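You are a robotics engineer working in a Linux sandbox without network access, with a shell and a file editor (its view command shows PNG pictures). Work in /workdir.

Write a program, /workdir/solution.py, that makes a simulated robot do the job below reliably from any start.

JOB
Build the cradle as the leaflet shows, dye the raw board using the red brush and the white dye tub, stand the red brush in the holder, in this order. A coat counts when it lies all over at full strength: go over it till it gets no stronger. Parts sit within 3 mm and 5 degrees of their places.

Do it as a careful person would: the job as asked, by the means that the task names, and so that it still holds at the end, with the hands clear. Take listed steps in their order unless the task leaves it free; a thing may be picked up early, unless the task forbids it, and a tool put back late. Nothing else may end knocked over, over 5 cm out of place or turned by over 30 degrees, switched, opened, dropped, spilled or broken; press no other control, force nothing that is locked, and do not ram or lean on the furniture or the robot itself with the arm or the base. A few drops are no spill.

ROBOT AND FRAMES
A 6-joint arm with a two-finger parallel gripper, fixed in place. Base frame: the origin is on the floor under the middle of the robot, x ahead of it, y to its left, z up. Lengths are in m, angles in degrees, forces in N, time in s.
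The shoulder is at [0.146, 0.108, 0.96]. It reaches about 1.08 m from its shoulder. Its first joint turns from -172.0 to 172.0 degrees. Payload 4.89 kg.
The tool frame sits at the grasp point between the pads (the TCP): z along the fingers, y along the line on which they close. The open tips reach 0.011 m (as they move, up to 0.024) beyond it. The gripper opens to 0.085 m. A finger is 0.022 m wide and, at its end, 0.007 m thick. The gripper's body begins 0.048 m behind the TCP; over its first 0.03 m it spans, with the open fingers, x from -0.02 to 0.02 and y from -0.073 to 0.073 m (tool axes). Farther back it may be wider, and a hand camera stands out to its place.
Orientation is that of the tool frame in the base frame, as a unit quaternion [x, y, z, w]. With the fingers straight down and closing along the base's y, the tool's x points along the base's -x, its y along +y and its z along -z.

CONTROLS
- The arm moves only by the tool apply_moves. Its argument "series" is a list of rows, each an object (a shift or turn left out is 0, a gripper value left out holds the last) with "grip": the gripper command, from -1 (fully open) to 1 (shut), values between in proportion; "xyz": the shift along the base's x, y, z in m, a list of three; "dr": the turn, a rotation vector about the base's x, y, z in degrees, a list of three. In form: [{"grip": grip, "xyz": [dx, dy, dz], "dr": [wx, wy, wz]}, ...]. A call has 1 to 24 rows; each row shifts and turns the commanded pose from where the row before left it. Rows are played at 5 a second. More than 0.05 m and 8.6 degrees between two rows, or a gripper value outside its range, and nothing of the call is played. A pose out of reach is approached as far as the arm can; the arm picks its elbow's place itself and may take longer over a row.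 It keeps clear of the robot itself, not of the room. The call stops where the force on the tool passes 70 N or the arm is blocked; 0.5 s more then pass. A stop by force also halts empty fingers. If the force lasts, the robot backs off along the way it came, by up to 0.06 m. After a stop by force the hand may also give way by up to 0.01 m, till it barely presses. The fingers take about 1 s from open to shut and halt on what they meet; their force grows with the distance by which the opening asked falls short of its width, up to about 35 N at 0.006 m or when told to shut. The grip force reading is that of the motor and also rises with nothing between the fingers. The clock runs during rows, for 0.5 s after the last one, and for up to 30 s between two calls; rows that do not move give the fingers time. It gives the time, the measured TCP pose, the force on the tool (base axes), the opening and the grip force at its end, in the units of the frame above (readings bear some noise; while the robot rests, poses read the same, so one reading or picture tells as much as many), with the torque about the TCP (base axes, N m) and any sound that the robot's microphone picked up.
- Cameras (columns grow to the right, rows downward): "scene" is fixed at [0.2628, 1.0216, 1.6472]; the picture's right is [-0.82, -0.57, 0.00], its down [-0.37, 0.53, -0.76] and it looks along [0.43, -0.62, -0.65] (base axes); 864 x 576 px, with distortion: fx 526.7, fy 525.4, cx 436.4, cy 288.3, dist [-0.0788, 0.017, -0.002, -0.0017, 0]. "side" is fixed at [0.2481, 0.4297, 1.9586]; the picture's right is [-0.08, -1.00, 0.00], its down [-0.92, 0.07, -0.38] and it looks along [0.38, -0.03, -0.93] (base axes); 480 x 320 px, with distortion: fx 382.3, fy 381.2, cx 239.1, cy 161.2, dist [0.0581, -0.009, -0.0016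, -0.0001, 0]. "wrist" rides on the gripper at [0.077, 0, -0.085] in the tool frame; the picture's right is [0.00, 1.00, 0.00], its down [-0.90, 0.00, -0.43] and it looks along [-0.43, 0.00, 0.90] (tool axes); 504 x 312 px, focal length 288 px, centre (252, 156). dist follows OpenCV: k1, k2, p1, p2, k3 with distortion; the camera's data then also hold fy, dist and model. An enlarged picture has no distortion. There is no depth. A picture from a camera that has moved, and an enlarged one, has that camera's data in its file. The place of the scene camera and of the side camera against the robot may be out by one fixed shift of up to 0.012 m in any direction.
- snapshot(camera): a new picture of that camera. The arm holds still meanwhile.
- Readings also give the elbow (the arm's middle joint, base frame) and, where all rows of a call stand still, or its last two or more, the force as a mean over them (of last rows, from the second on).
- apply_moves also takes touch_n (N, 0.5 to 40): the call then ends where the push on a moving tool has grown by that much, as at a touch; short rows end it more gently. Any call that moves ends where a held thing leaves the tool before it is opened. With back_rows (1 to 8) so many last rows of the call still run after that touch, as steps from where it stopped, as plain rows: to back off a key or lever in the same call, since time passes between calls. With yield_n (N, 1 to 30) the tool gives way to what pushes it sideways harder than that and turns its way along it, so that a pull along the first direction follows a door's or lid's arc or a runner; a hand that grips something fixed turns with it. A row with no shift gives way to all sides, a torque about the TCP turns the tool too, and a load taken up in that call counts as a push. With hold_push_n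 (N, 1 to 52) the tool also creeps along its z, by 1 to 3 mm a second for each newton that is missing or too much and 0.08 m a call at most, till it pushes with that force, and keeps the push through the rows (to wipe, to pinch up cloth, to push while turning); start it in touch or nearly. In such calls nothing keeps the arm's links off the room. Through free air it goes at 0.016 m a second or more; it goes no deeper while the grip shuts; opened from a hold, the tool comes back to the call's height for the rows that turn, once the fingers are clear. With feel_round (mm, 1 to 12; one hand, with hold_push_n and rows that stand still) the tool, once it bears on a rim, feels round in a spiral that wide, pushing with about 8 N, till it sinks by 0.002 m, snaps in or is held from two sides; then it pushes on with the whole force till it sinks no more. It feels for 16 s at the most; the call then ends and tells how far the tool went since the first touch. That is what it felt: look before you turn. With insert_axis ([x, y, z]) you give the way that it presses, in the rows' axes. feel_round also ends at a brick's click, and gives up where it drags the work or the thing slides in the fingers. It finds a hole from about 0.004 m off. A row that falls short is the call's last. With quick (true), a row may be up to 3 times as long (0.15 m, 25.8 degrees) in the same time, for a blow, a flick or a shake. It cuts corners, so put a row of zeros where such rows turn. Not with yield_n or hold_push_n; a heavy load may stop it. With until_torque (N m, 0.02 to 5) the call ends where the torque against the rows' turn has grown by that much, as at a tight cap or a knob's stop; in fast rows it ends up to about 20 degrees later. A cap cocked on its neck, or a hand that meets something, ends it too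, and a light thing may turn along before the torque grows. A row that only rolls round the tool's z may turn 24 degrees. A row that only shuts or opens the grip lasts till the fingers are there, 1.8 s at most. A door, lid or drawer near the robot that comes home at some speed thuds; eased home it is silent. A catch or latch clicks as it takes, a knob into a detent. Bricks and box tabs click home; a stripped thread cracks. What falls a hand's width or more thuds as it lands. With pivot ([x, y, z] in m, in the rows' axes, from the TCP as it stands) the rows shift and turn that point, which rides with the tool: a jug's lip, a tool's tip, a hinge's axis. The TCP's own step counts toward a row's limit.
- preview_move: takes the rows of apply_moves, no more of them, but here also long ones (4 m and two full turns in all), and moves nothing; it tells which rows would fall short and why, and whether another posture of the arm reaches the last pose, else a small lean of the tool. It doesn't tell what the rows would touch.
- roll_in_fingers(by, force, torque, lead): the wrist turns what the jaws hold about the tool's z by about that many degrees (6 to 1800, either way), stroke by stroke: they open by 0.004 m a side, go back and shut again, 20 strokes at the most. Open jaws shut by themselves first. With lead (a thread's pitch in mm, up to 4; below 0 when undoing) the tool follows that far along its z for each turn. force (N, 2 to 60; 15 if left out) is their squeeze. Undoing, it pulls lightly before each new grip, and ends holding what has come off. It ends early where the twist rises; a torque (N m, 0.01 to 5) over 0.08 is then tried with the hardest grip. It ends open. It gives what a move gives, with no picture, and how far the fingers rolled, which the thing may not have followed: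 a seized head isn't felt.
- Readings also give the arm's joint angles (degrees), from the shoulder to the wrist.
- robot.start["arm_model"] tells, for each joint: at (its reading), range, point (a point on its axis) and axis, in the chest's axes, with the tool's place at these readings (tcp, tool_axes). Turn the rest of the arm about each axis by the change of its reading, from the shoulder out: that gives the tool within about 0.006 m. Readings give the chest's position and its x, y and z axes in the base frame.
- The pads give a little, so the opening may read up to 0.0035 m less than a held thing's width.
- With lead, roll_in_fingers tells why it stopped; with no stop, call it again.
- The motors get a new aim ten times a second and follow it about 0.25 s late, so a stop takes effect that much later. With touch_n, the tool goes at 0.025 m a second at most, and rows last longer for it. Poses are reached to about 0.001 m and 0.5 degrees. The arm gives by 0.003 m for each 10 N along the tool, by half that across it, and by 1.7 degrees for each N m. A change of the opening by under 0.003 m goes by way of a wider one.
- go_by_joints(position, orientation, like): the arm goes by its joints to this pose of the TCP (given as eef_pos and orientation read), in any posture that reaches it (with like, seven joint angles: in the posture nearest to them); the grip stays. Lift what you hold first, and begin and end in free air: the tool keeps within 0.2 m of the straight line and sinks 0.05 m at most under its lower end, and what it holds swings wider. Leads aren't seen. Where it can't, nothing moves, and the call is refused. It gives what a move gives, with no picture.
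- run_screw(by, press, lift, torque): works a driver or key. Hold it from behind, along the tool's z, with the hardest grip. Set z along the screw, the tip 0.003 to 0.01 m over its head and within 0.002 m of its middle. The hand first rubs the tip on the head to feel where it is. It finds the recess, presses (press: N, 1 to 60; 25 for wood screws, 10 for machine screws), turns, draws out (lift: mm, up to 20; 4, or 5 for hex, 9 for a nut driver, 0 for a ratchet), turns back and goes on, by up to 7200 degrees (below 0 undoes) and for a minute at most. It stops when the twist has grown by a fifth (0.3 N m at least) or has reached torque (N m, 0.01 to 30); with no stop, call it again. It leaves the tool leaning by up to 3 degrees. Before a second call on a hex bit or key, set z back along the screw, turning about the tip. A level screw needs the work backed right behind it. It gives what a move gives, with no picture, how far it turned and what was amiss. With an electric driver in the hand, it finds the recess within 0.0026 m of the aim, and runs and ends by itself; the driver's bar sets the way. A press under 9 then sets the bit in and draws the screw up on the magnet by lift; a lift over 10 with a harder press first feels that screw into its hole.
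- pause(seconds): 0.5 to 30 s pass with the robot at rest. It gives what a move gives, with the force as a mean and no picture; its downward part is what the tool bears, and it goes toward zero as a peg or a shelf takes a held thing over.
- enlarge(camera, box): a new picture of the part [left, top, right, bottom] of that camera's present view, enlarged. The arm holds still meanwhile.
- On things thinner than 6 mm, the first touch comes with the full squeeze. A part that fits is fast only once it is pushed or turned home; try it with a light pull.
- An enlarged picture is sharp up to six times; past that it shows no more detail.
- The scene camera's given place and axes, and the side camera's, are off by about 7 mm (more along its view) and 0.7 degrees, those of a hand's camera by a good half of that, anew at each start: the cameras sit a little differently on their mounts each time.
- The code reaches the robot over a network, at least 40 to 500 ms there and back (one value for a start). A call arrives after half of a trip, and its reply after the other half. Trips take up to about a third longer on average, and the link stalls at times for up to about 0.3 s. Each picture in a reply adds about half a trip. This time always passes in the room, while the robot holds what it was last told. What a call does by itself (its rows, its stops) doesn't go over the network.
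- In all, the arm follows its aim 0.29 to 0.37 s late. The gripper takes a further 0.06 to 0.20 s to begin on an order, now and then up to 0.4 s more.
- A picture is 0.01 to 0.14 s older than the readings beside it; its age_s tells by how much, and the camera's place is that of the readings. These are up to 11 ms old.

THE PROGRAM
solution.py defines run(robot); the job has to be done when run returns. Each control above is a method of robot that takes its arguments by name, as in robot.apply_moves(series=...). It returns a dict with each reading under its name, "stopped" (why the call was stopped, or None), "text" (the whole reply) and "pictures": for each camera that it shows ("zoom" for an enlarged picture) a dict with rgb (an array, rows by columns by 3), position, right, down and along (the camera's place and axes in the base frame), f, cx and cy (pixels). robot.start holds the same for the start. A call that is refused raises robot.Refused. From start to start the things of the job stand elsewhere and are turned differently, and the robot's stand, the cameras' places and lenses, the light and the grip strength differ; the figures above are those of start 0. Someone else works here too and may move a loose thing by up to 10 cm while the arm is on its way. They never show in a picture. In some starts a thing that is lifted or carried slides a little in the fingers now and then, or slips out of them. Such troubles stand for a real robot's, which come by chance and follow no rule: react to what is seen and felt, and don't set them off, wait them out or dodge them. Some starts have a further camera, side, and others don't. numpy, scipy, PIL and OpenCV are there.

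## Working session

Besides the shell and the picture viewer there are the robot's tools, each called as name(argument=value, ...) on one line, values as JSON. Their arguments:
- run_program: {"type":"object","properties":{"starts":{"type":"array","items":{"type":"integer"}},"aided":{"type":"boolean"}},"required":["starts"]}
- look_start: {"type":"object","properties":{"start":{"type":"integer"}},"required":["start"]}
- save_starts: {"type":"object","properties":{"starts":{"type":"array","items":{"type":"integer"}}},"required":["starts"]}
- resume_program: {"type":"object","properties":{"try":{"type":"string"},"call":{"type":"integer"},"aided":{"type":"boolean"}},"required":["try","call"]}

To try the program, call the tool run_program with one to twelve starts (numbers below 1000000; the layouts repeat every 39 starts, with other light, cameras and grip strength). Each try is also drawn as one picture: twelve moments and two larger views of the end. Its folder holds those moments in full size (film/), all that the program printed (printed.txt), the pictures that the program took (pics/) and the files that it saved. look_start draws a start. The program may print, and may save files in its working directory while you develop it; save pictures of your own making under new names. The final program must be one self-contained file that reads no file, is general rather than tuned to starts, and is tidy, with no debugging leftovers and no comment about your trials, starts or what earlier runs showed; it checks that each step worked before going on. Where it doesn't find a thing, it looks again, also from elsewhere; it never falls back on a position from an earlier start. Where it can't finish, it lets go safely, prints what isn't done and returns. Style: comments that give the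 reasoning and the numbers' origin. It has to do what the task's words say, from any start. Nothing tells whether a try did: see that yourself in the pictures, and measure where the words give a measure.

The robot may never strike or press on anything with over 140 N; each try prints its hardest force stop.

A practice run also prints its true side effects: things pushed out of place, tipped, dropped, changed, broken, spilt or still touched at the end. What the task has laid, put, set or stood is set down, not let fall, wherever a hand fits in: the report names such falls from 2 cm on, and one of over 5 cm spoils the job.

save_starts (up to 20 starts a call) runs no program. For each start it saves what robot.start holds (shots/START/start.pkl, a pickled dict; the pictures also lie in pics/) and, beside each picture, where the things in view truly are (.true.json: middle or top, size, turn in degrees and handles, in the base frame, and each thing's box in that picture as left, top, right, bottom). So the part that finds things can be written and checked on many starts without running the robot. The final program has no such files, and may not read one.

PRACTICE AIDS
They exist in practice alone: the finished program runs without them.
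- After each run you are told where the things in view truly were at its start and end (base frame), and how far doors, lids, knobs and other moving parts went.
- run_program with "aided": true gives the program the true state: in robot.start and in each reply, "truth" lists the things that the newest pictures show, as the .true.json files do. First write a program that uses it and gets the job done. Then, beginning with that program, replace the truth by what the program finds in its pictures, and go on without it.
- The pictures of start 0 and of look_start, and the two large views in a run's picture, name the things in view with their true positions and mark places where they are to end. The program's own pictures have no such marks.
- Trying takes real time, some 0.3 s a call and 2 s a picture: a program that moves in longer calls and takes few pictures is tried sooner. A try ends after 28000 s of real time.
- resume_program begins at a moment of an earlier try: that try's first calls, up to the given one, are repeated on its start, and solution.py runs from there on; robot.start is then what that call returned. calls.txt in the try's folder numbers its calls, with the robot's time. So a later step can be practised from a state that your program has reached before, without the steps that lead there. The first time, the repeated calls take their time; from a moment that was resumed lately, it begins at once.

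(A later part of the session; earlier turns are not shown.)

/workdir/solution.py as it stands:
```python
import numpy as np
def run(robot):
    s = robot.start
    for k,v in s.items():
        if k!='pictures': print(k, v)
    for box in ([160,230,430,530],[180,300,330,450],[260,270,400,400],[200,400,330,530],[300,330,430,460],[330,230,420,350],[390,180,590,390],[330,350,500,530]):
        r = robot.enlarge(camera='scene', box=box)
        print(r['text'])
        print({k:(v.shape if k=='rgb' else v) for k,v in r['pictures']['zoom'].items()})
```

View /workdir/dev/m0.png

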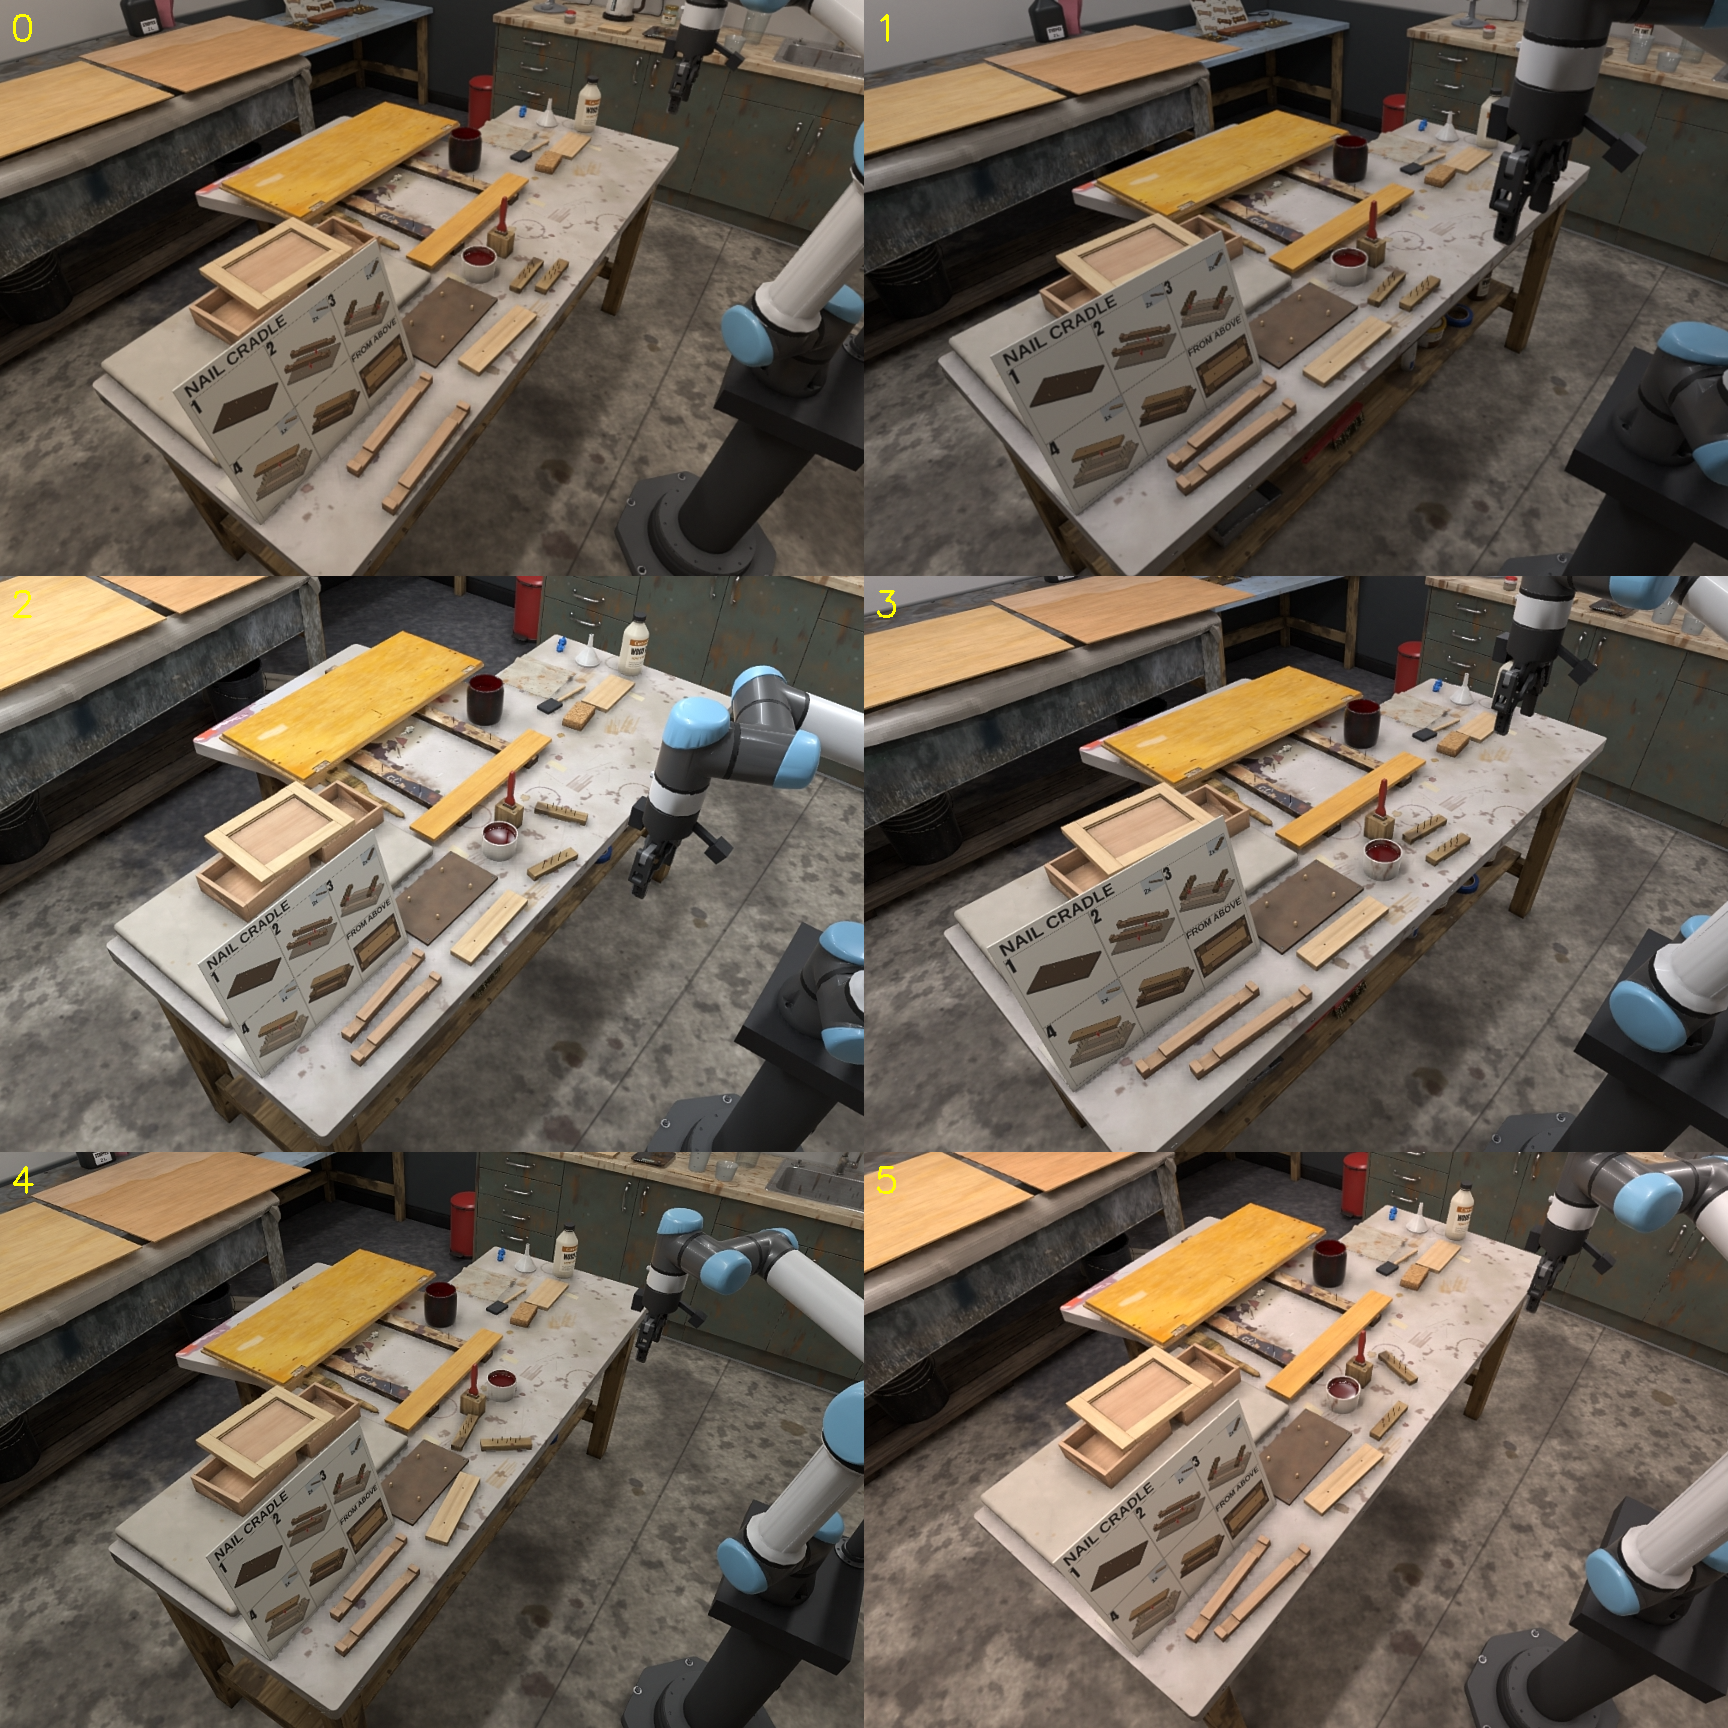

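View /workdir/dev/m6.png

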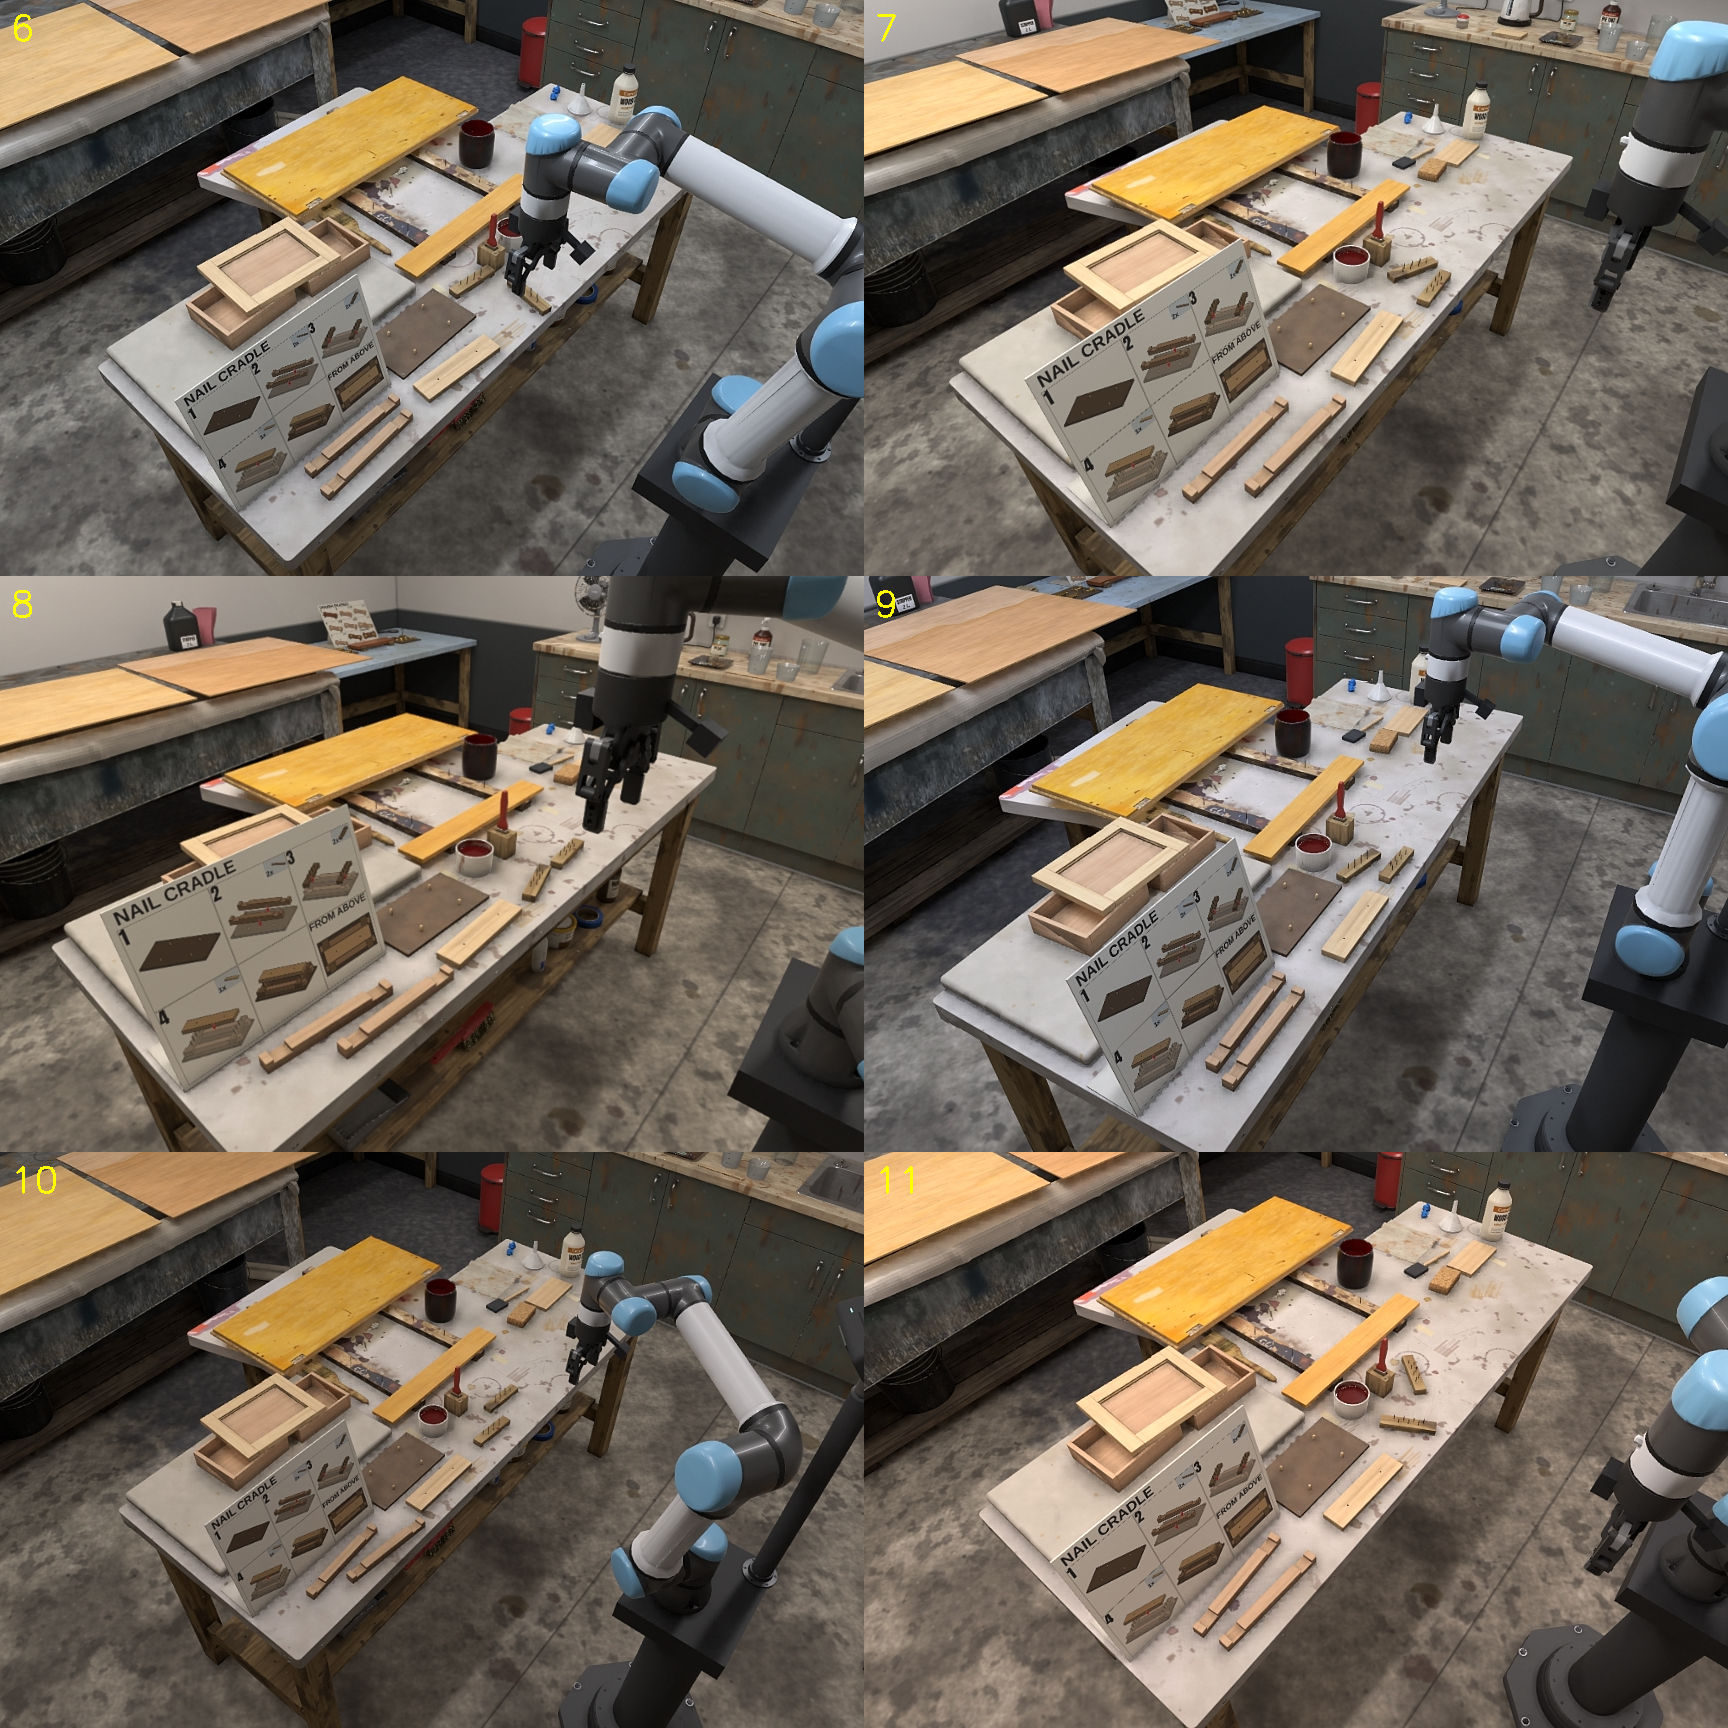

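View /workdir/dev/m18.png

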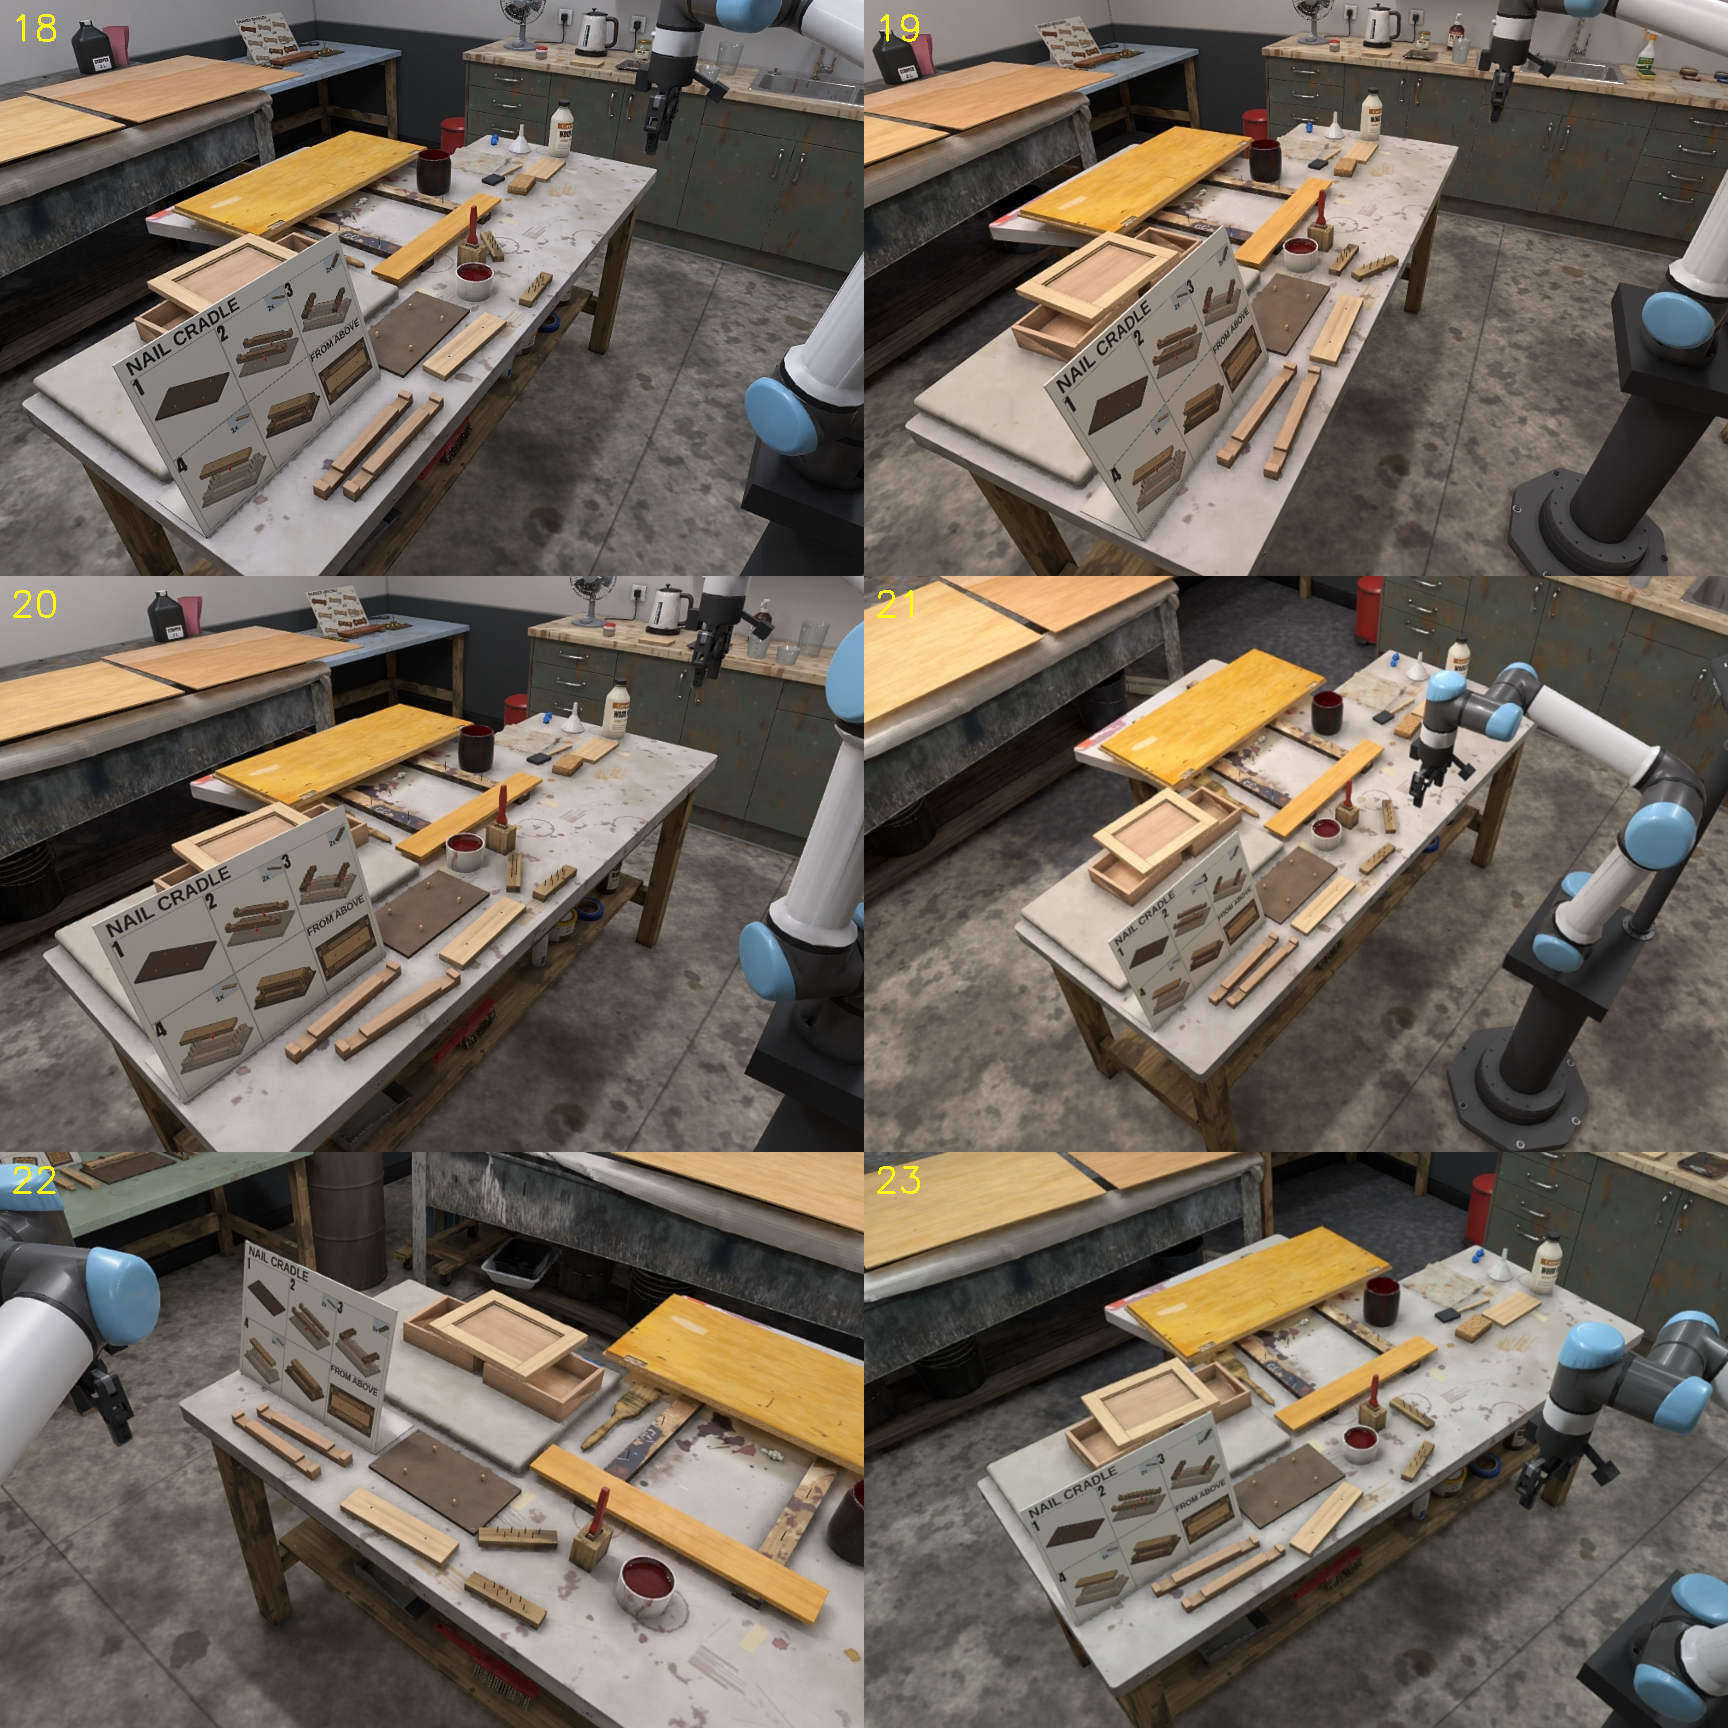

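```bash
cd /workdir; cat > dev/base0.py <<'EOF'
import numpy as np, pickle, time
from scipy.spatial.transform import Rotation as Rot
R0=np.diag([-1.,1.,-1.])
def Rz(a): return Rot.from_euler('z',a,degrees=True).as_matrix()
def Ry(a): return Rot.from_euler('y',a,degrees=True).as_matrix()
def Rx(a): return Rot.from_euler('x',a,degrees=True).as_matrix()
class A:
    def __init__(s,robot):
        s.r=robot; s.last=robot.start; s.log=[]
    @property
    def p(s): return np.array(s.last['eef_pos'])
    @property
    def R(s): return Rot.from_quat(s.last['orientation']).as_matrix()
    def go(s,p,R=None,grip=None,step=0.045,**kw):
        d=np.array(p)-s.p
        w=np.zeros(3) if R is None else Rot.from_matrix(R@s.R.T).as_rotvec(degrees=True)
        n=int(max(1,np.ceil(np.linalg.norm(d)/step),np.ceil(np.linalg.norm(w)/8)))
        rows=[dict(xyz=list(map(float,d/n)),dr=list(map(float,w/n))) for _ in range(n)]
        if grip is not None:
            for r in rows: r['grip']=grip
        for i in range(0,n,24):
            s.last=s.r.apply_moves(series=rows[i:i+24],**kw)
            if s.last['stopped']: print('stopped',s.last['stopped']); break
        e=0 if R is None else np.degrees(Rot.from_matrix(R@s.R.T).magnitude())
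        print('go',np.round(p,4),'err',np.round(s.p-p,4),round(e,2),'t',s.last['clock'],'F',s.last['ft_force'],s.last['joint angles'],list(s.last.get('pictures',{})))
        return s.last
    def snap(s,cam='wrist'):
        r=s.r.snapshot(camera=cam); return r
EOF
cat dev/base0.py > solution.py; cat >> solution.py <<'EOF'
def run(robot):
    a=A(robot)
    a.go([0.55,0.3,1.15],R0)
    print(a.last['text']); print(a.last.keys())
    r=a.snap(); print(r['text'], r.keys())
    a.go([0.55,0.60,1.02],Ry(-45)@R0)
    a.snap()
    r=robot.enlarge(camera='wrist',box=[100,0,400,200]); print(r['text'], r['pictures']['zoom']['rgb'].shape)
    a.go([0.55,0.3,1.15],R0)
    a.go([0.72,0.28,0.93],R0)
    a.snap()
    r=robot.enlarge(camera='wrist',box=[126,40,378,196]); print(r['text'], r['pictures']['zoom']['rgb'].shape)
    a.go([0.62,0.02,0.93],R0)
    a.snap()
    r=robot.enlarge(camera='wrist',box=[126,40,378,196])
    a.go([0.50,0.01,0.87],Ry(-45)@R0)
    a.snap()
    r=robot.enlarge(camera='wrist',box=[126,40,378,196])
    a.go([0.55,0.01,1.0],Ry(-45)@R0)
    a.go([0.68,0.01,0.98],Ry(-25)@R0)
    a.snap()
    a.go([0.55,0.01,1.05],R0)
    a.go([0.58,0.59,0.93],R0)
    a.snap()
    r=robot.enlarge(camera='wrist',box=[0,40,252,196])
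EOF
```

```text
(no output)
```

run_program(starts=[0])

```text
start 0: the program ran to its end; ended at 27 s after 22 calls; force stops 0; side effects: none; picture: runs/004_start0/film.png
truly, at the start (base frame, m): notched bearer middle [0.573, 0.597, 0.812], turned 92.0 degrees; short nail bar middle [0.613, 0.009, 0.818], turned 0.0 degrees; notched bearer middle [0.67, 0.578, 0.812], turned -86.0 degrees; short nail bar middle [0.667, 0.042, 0.818], turned 1.0 degrees; raw board middle [0.615, 0.274, 0.808], turned -95.0 degrees; red brush middle [0.778, -0.015, 0.886], turned -90.0 degrees; white dye tub middle [0.777, 0.097, 0.828], turned -91.0 degrees; holder top [0.778, -0.015, 0.804], turned -90.0 degrees
truly, at the end (base frame, m): notched bearer middle [0.573, 0.597, 0.812], turned 92.0 degrees; short nail bar middle [0.613, 0.009, 0.818], turned 0.0 degrees; notched bearer middle [0.67, 0.578, 0.812], turned -86.0 degrees; short nail bar middle [0.667, 0.042, 0.818], turned 1.0 degrees; raw board middle [0.615, 0.274, 0.808], turned -95.0 degrees; red brush middle [0.778, -0.015, 0.886], turned -90.0 degrees; white dye tub middle [0.777, 0.097, 0.828], turned -91.0 degrees; nail cradle leaflet middle [0.781, 0.65, 0.947], turned -90.0 degrees
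go [0.55 0.3  1.15] err [-0.0024 -0.0003  0.0011] 0.0 t 3.9 F [-0.9, -0.4, -0.1] [18.1, 8.8, 0.0, 79.3, 88.1, 90.0, 18.1] []
clock: 3.9
eef_pos: [0.5476, 0.2997, 1.1511]
orientation: [0.0, 1.0, 0.0, 0.0]
ft_force: [-0.9, -0.4, -0.1]
ft_torque: [0.01, 0.0, -0.02]
gripper_width: 0.0851
grasp_force: 0.0
joint angles: [18.1, 8.8, 0.0, 79.3, 88.1, 90.0, 18.1]
elbow: [0.1163, 0.027, 1.3765]
joints allow a turn about the tool's z of: [150.0, -190.0]
chest position: [0.0, -0.0, 0.9601]
chest axes: [[1.0, 0.0, 0.0], [0.0, 1.0, 0.0], [0.0, 0.0, 1.0]]
dict_keys(['stopped', 'text', 'clock', 'eef_pos', 'orientation', 'ft_force', 'ft_torque', 'gripper_width', 'grasp_force', 'joint angles', 'elbow', "joints allow a turn about the tool's z of", 'chest position', 'chest axes', 'pictures'])
taken dict_keys(['stopped', 'text', 'taken', 'pictures'])
go [0.55 0.6  1.02] err [ 0.0032 -0.0008 -0.0015] 0.26 t 6.5 F [-0.3, -0.3, -0.6] [50.4, 33.5, 0.0, 83.5, 149.2, 123.2, 40.8] []
1.56 times; it has an f, cx and cy of its own (312, 504, 3)
go [0.55 0.3  1.15] err [-0.0017 -0.0006  0.0018] 0.47 t 10.1 F [0.1, -0.8, -0.4] [17.9, 8.7, 0.0, 79.4, 88.3, 89.7, 17.9] []
go [0.72 0.28 0.93] err [0.0012 0.001  0.0002] 0.57 t 12.2 F [0.3, -0.6, 0.1] [12.4, 34.5, 0.0, 75.9, 109.9, 90.3, 12.4] []
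2.00 times; it has an f, cx and cy of its own (312, 504, 3)
go [0.62 0.02 0.93] err [-0.0019  0.0013 -0.0016] 0.66 t 14.7 F [-1.2, -0.5, -0.6] [-11.9, 14.2, 0.0, 106.8, 121.4, 89.6, -11.9] []
go [0.5  0.01 0.87] err [ 0.0001  0.0005 -0.001 ] 0.4 t 17.0 F [-0.4, 0.5, 0.9] [-27.2, 17.6, 0.0, 157.9, 217.1, 71.5, -19.9] []
go [0.55 0.01 1.  ] err [-0.0004  0.001   0.0022] 0.27 t 18.9 F [-0.3, 0.0, 0.2] [-22.7, -8.6, 0.0, 143.1, 177.1, 74.4, -16.3] []
go [0.68 0.01 0.98] err [-0.0003 -0.0015  0.0009] 0.23 t 20.2 F [-0.6, 0.1, 0.4] [-14.1, 11.2, 0.0, 112.4, 147.9, 84.1, -13.1] []
go [0.55 0.01 1.05] err [ 0.0055  0.0004 -0.0025] 0.71 t 21.9 F [0.5, 0.1, -1.2] [-14.7, -0.8, 0.0, 105.1, 104.9, 89.7, -14.7] []
go [0.58 0.59 0.93] err [-0.0035 -0.0022  0.0007] 0.47 t 26.3 F [-0.2, -0.4, -0.2] [38.8, 43.4, 0.0, 60.7, 103.7, 89.9, 38.8] []
```

```bash
cd /workdir; cat > dev/sheet.py <<'EOF'
import sys, cv2, numpy as np, glob, os
def sheet(files,out,cols=3,w=504):
    ims=[]
    for f in files:
        im=cv2.imread(f); h=int(round(im.shape[0]*w/im.shape[1])); im=cv2.resize(im,(w,h),interpolation=cv2.INTER_AREA if w<im.shape[1] else cv2.INTER_CUBIC)
        cv2.putText(im,os.path.basename(f)[:-4],(5,18),0,0.55,(0,255,255),1); ims.append(im)
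    H=max(i.shape[0] for i in ims)
    ims=[np.pad(i,((0,H-i.shape[0]),(0,0),(0,0))) for i in ims]
    while len(ims)%cols: ims.append(np.zeros_like(ims[0]))
    cv2.imwrite(out,np.vstack([np.hstack(ims[i:i+cols]) for i in range(0,len(ims),cols)]))
if __name__=='__main__':
    sheet(sys.argv[3:],'/workdir/dev/s.png',int(sys.argv[1]),int(sys.argv[2]))
EOF
cat runs/004_start0/calls.txt | cut -c1-200 | head -30; python3 dev/sheet.py 3 600 $(ls runs/004_start0/pics/*.png | grep -v 000_)
```

```text
1 3.9 s apply_moves
2 4.0 s snapshot
3 6.5 s apply_moves
4 6.6 s snapshot
5 6.8 s enlarge
6 10.1 s apply_moves
7 12.2 s apply_moves
8 12.3 s snapshot
9 12.5 s enlarge
10 14.7 s apply_moves
11 14.8 s snapshot
12 14.9 s enlarge
13 17.0 s apply_moves
14 17.1 s snapshot
15 17.3 s enlarge
16 18.9 s apply_moves
17 20.2 s apply_moves
18 20.3 s snapshot
19 21.9 s apply_moves
20 26.3 s apply_moves
21 26.4 s snapshot
22 26.5 s enlarge
```

View /workdir/dev/s.png

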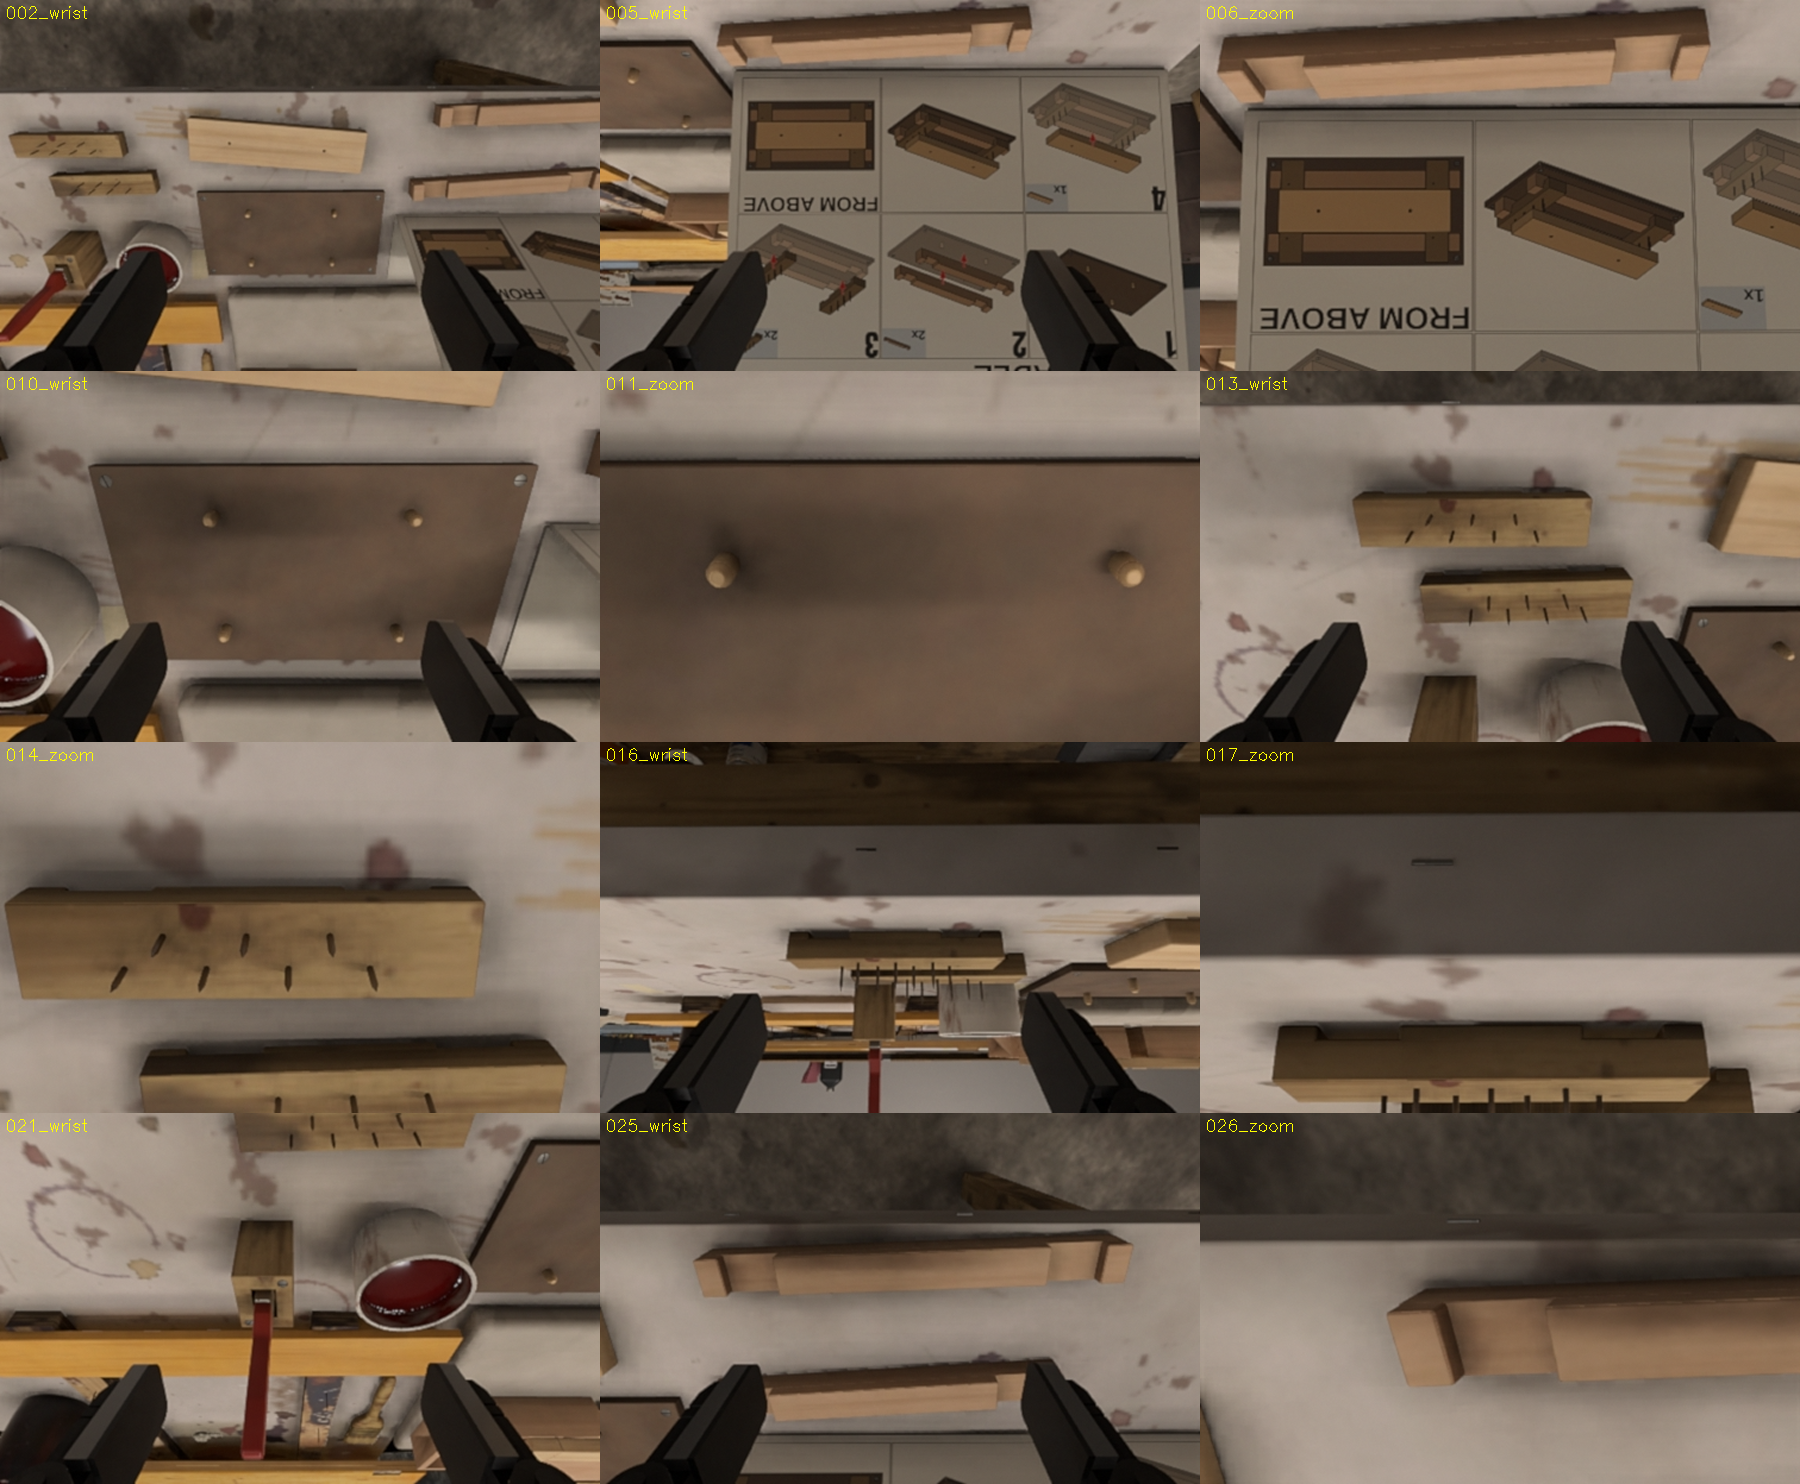

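```bash
cd /workdir; cat >> dev/base0.py <<'EOF'
CAM=np.array([0.077,0,-0.085]); ALONG=np.array([-0.43,0,0.903])
def aim(target,dist,R):
    return np.array(target)-R@(CAM+ALONG*dist)
def still(a,n=3,**kw):
    a.last=a.r.apply_moves(series=[{}]*n,**kw); return a.last
def view(a,target,dist,yaw,pitch=0,zoom=None):
    R=Rz(yaw)@Ry(pitch)@R0
    p=aim(target,dist,R)
    a.go(p,R); still(a); a.go(p,R); still(a,2)
    print('   settled',np.round(a.p-p,4),np.round(Rot.from_matrix(a.R@R.T).as_rotvec(degrees=True),2))
    a.snap()
    for b in zoom or []: a.r.enlarge(camera='wrist',box=b)
EOF
cat dev/base0.py > solution.py; cat >> solution.py <<'EOF'
def run(robot):
    a=A(robot)
    a.go([0.55,0.28,1.15],R0)
    for i in range(4):
        still(a,2); print(a.last['clock'],a.last['eef_pos'],a.last['orientation'])
    for i in range(4):
        a.last=robot.apply_moves(series=[dict(xyz=[0.0002,0,0])]); print(a.last['clock'],a.last['eef_pos'],a.last['orientation'])
    P=[0.745,0.285,0.806]
    Z=[[0,0,252,156],[252,0,504,156]]
    view(a,P,0.25,0,0)
    view(a,P,0.25,0,25)
    view(a,P,0.35,0,10)
    view(a,P,0.28,60,15)
    view(a,P,0.30,90,0)
    view(a,P,0.30,150,20)
    view(a,P,0.30,30,-10)
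    view(a,P,0.30,-60,20)
    view(a,P,0.30,-90,25)
    view(a,P,0.30,-130,20)
    view(a,P,0.2,0,0,[[126,60,378,216]])
    view(a,[0.70,0.225,0.81],0.17,0,-25,[[210,130,294,182]])
    # bar
    view(a,[0.613,0.009,0.81],0.17,0,10,[[110,70,394,246]])
    view(a,[0.613,0.009,0.81],0.20,0,-40,[[140,90,364,230],[140,120,252,190],[252,120,364,190]])
    a.go([0.55,0.1,1.1],R0)
    view(a,[0.778,-0.015,0.88],0.25,0,-20,[[168,100,336,204]])
    view(a,[0.778,-0.015,0.88],0.27,60,-20,[[168,100,336,204]])
    view(a,[0.778,0.097,0.84],0.27,30,15,[[168,100,336,204]])
    a.go([0.55,0.3,1.1],R0)
    view(a,[0.573,0.597,0.81],0.20,0,10,[[50,90,260,220],[244,90,454,220]])
    view(a,[0.573,0.597,0.81],0.22,0,-40,[[70,110,210,197],[294,110,434,197]])
    a.go([0.55,0.4,1.1],R0)
    view(a,[0.615,0.274,0.81],0.20,0,10,[[60,50,444,288]])
    view(a,[0.765,0.51,0.88],0.25,0,-40,[[150,90,354,216]])
    view(a,[0.795,0.51,1.0],0.25,0,-40,[[150,90,354,216]])
EOF
```

```text
(no output)
```

run_program(starts=[0], aided=true)

```text
start 0: the program ran to its end; ended at 147 s after 138 calls; force stops 0; side effects: none; picture: runs/005_start0/film.png
truly, at the start (base frame, m): notched bearer middle [0.573, 0.597, 0.812], turned 92.0 degrees; short nail bar middle [0.613, 0.009, 0.818], turned 0.0 degrees; notched bearer middle [0.67, 0.578, 0.812], turned -86.0 degrees; short nail bar middle [0.667, 0.042, 0.818], turned 1.0 degrees; raw board middle [0.615, 0.274, 0.808], turned -95.0 degrees; red brush middle [0.778, -0.015, 0.886], turned -90.0 degrees; white dye tub middle [0.777, 0.097, 0.828], turned -91.0 degrees; holder top [0.778, -0.015, 0.804], turned -90.0 degrees
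truly, at the end (base frame, m): notched bearer middle [0.573, 0.597, 0.812], turned 92.0 degrees; short nail bar middle [0.613, 0.009, 0.818], turned 0.0 degrees; notched bearer middle [0.67, 0.578, 0.812], turned -86.0 degrees; short nail bar middle [0.667, 0.042, 0.818], turned 1.0 degrees; raw board middle [0.615, 0.274, 0.808], turned -95.0 degrees; red brush middle [0.778, -0.015, 0.886], turned -90.0 degrees; white dye tub middle [0.777, 0.097, 0.828], turned -91.0 degrees; nail cradle leaflet middle [0.781, 0.65, 0.947], turned -90.0 degrees
 1.0159] err [ 0.002  -0.0033 -0.0012] 0.39 t 102.6 F [0.5, -0.2, 0.3] [-26.9, 23.0, 0.0, 83.4, 107.3, 69.7, -86.7] []
go [ 0.7325 -0.0939  1.0159] err [-0.0007  0.0002  0.0008] 0.21 t 104.9 F [0.4, -0.5, 0.0] [-26.6, 22.3, 0.0, 84.3, 108.0, 70.0, -86.3] []
   settled [-0.0007  0.0002  0.0008] [ 0.02 -0.2  -0.08]
go [0.7809 0.0987 1.0035] err [-0.0017  0.0006 -0.0025] 0.25 t 108.4 F [0.2, 0.0, 0.1] [-0.2, 41.9, 0.0, 50.8, 79.8, 97.7, -29.5] []
go [0.7809 0.0987 1.0035] err [ 0.0012 -0.0002  0.0006] 0.18 t 110.7 F [-0.7, 0.6, -0.8] [-0.3, 42.4, 0.0, 49.6, 79.0, 97.6, -29.6] []
   settled [ 0.0013 -0.0002  0.0006] [-0.   -0.    0.18]
go [0.55 0.3  1.1 ] err [-0.0006  0.0008  0.002 ] 0.2 t 114.5 F [-0.3, -0.7, -0.1] [18.1, 9.3, 0.0, 85.8, 95.0, 90.1, 18.2] []
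go [0.5807 0.597  0.9057] err [ 0.0015 -0.0019  0.0037] 0.21 t 117.7 F [1.2, -0.5, 0.4] [37.1, 49.8, 0.0, 51.0, 92.9, 84.0, 36.8] []
go [0.5807 0.597  0.9057] err [ 0.0006 -0.0004 -0.0003] 0.21 t 120.8 F [0.0, 0.0, 0.2] [37.2, 50.0, 0.0, 51.2, 93.3, 83.9, 37.0] []
   settled [ 0.0006 -0.0004 -0.0001] [ 0.1  -0.13 -0.12]
go [0.4865 0.597  0.8858] err [0.     0.0011 0.    ] 0.39 t 124.6 F [-0.7, 0.1, 0.0] [53.7, 38.4, 0.0, 94.1, 158.6, 120.9, 46.3] []
go [0.4865 0.597  0.8858] err [-0.0002 -0.0003  0.0006] 0.27 t 126.8 F [0.8, 0.3, -1.3] [53.9, 38.4, 0.0, 94.4, 159.3, 121.6, 46.2] []
   settled [-0.0002 -0.0003  0.0006] [-0.11 -0.24 -0.04]
go [0.55 0.4  1.1 ] err [-0.0008 -0.0002 -0.002 ] 0.32 t 130.5 F [0.3, -0.7, 0.5] [27.0, 17.2, 0.0, 76.5, 93.8, 89.8, 26.8] []
go [0.6227 0.274  0.9057] err [ 0.0006 -0.0031  0.0007] 0.4 t 132.4 F [-0.5, -1.1, 0.6] [12.4, 28.1, 0.0, 88.1, 106.1, 87.6, 12.1] []
go [0.6227 0.274  0.9057] err [0.0003 0.002  0.0002] 0.29 t 134.7 F [1.1, 0.1, 0.6] [13.0, 28.3, 0.0, 87.9, 106.5, 88.1, 12.9] []
   settled [0.0003 0.002  0.0002] [-0.24 -0.13 -0.09]
go [0.6512 0.51   0.9682] err [-0.0007 -0.0021 -0.002 ] 0.26 t 138.4 F [-0.1, -0.1, -0.9] [37.8, 34.7, 0.0, 88.1, 156.3, 113.0, 30.8] []
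go [0.6512 0.51   0.9682] err [0.0008 0.0012 0.0001] 0.17 t 140.7 F [0.2, -1.0, 0.5] [38.0, 35.0, 0.0, 87.3, 155.7, 113.1, 30.9] []
   settled [ 0.0008  0.0011 -0.    ] [0.11 0.12 0.04]
go [0.6812 0.51   1.0882] err [ 0.0001 -0.0008 -0.0022] 0.36 t 143.5 F [-0.4, -0.1, 0.4] [36.4, 30.9, 0.0, 75.3, 140.1, 112.7, 29.3] []
go [0.6812 0.51   1.0882] err [0.0004 0.0009 0.0012] 0.26 t 145.8 F [-0.1, 0.4, 0.2] [36.4, 30.9, 0.0, 74.8, 139.6, 112.2, 29.5] []
   settled [0.0004 0.0008 0.0012] [0.11 0.23 0.04]
```

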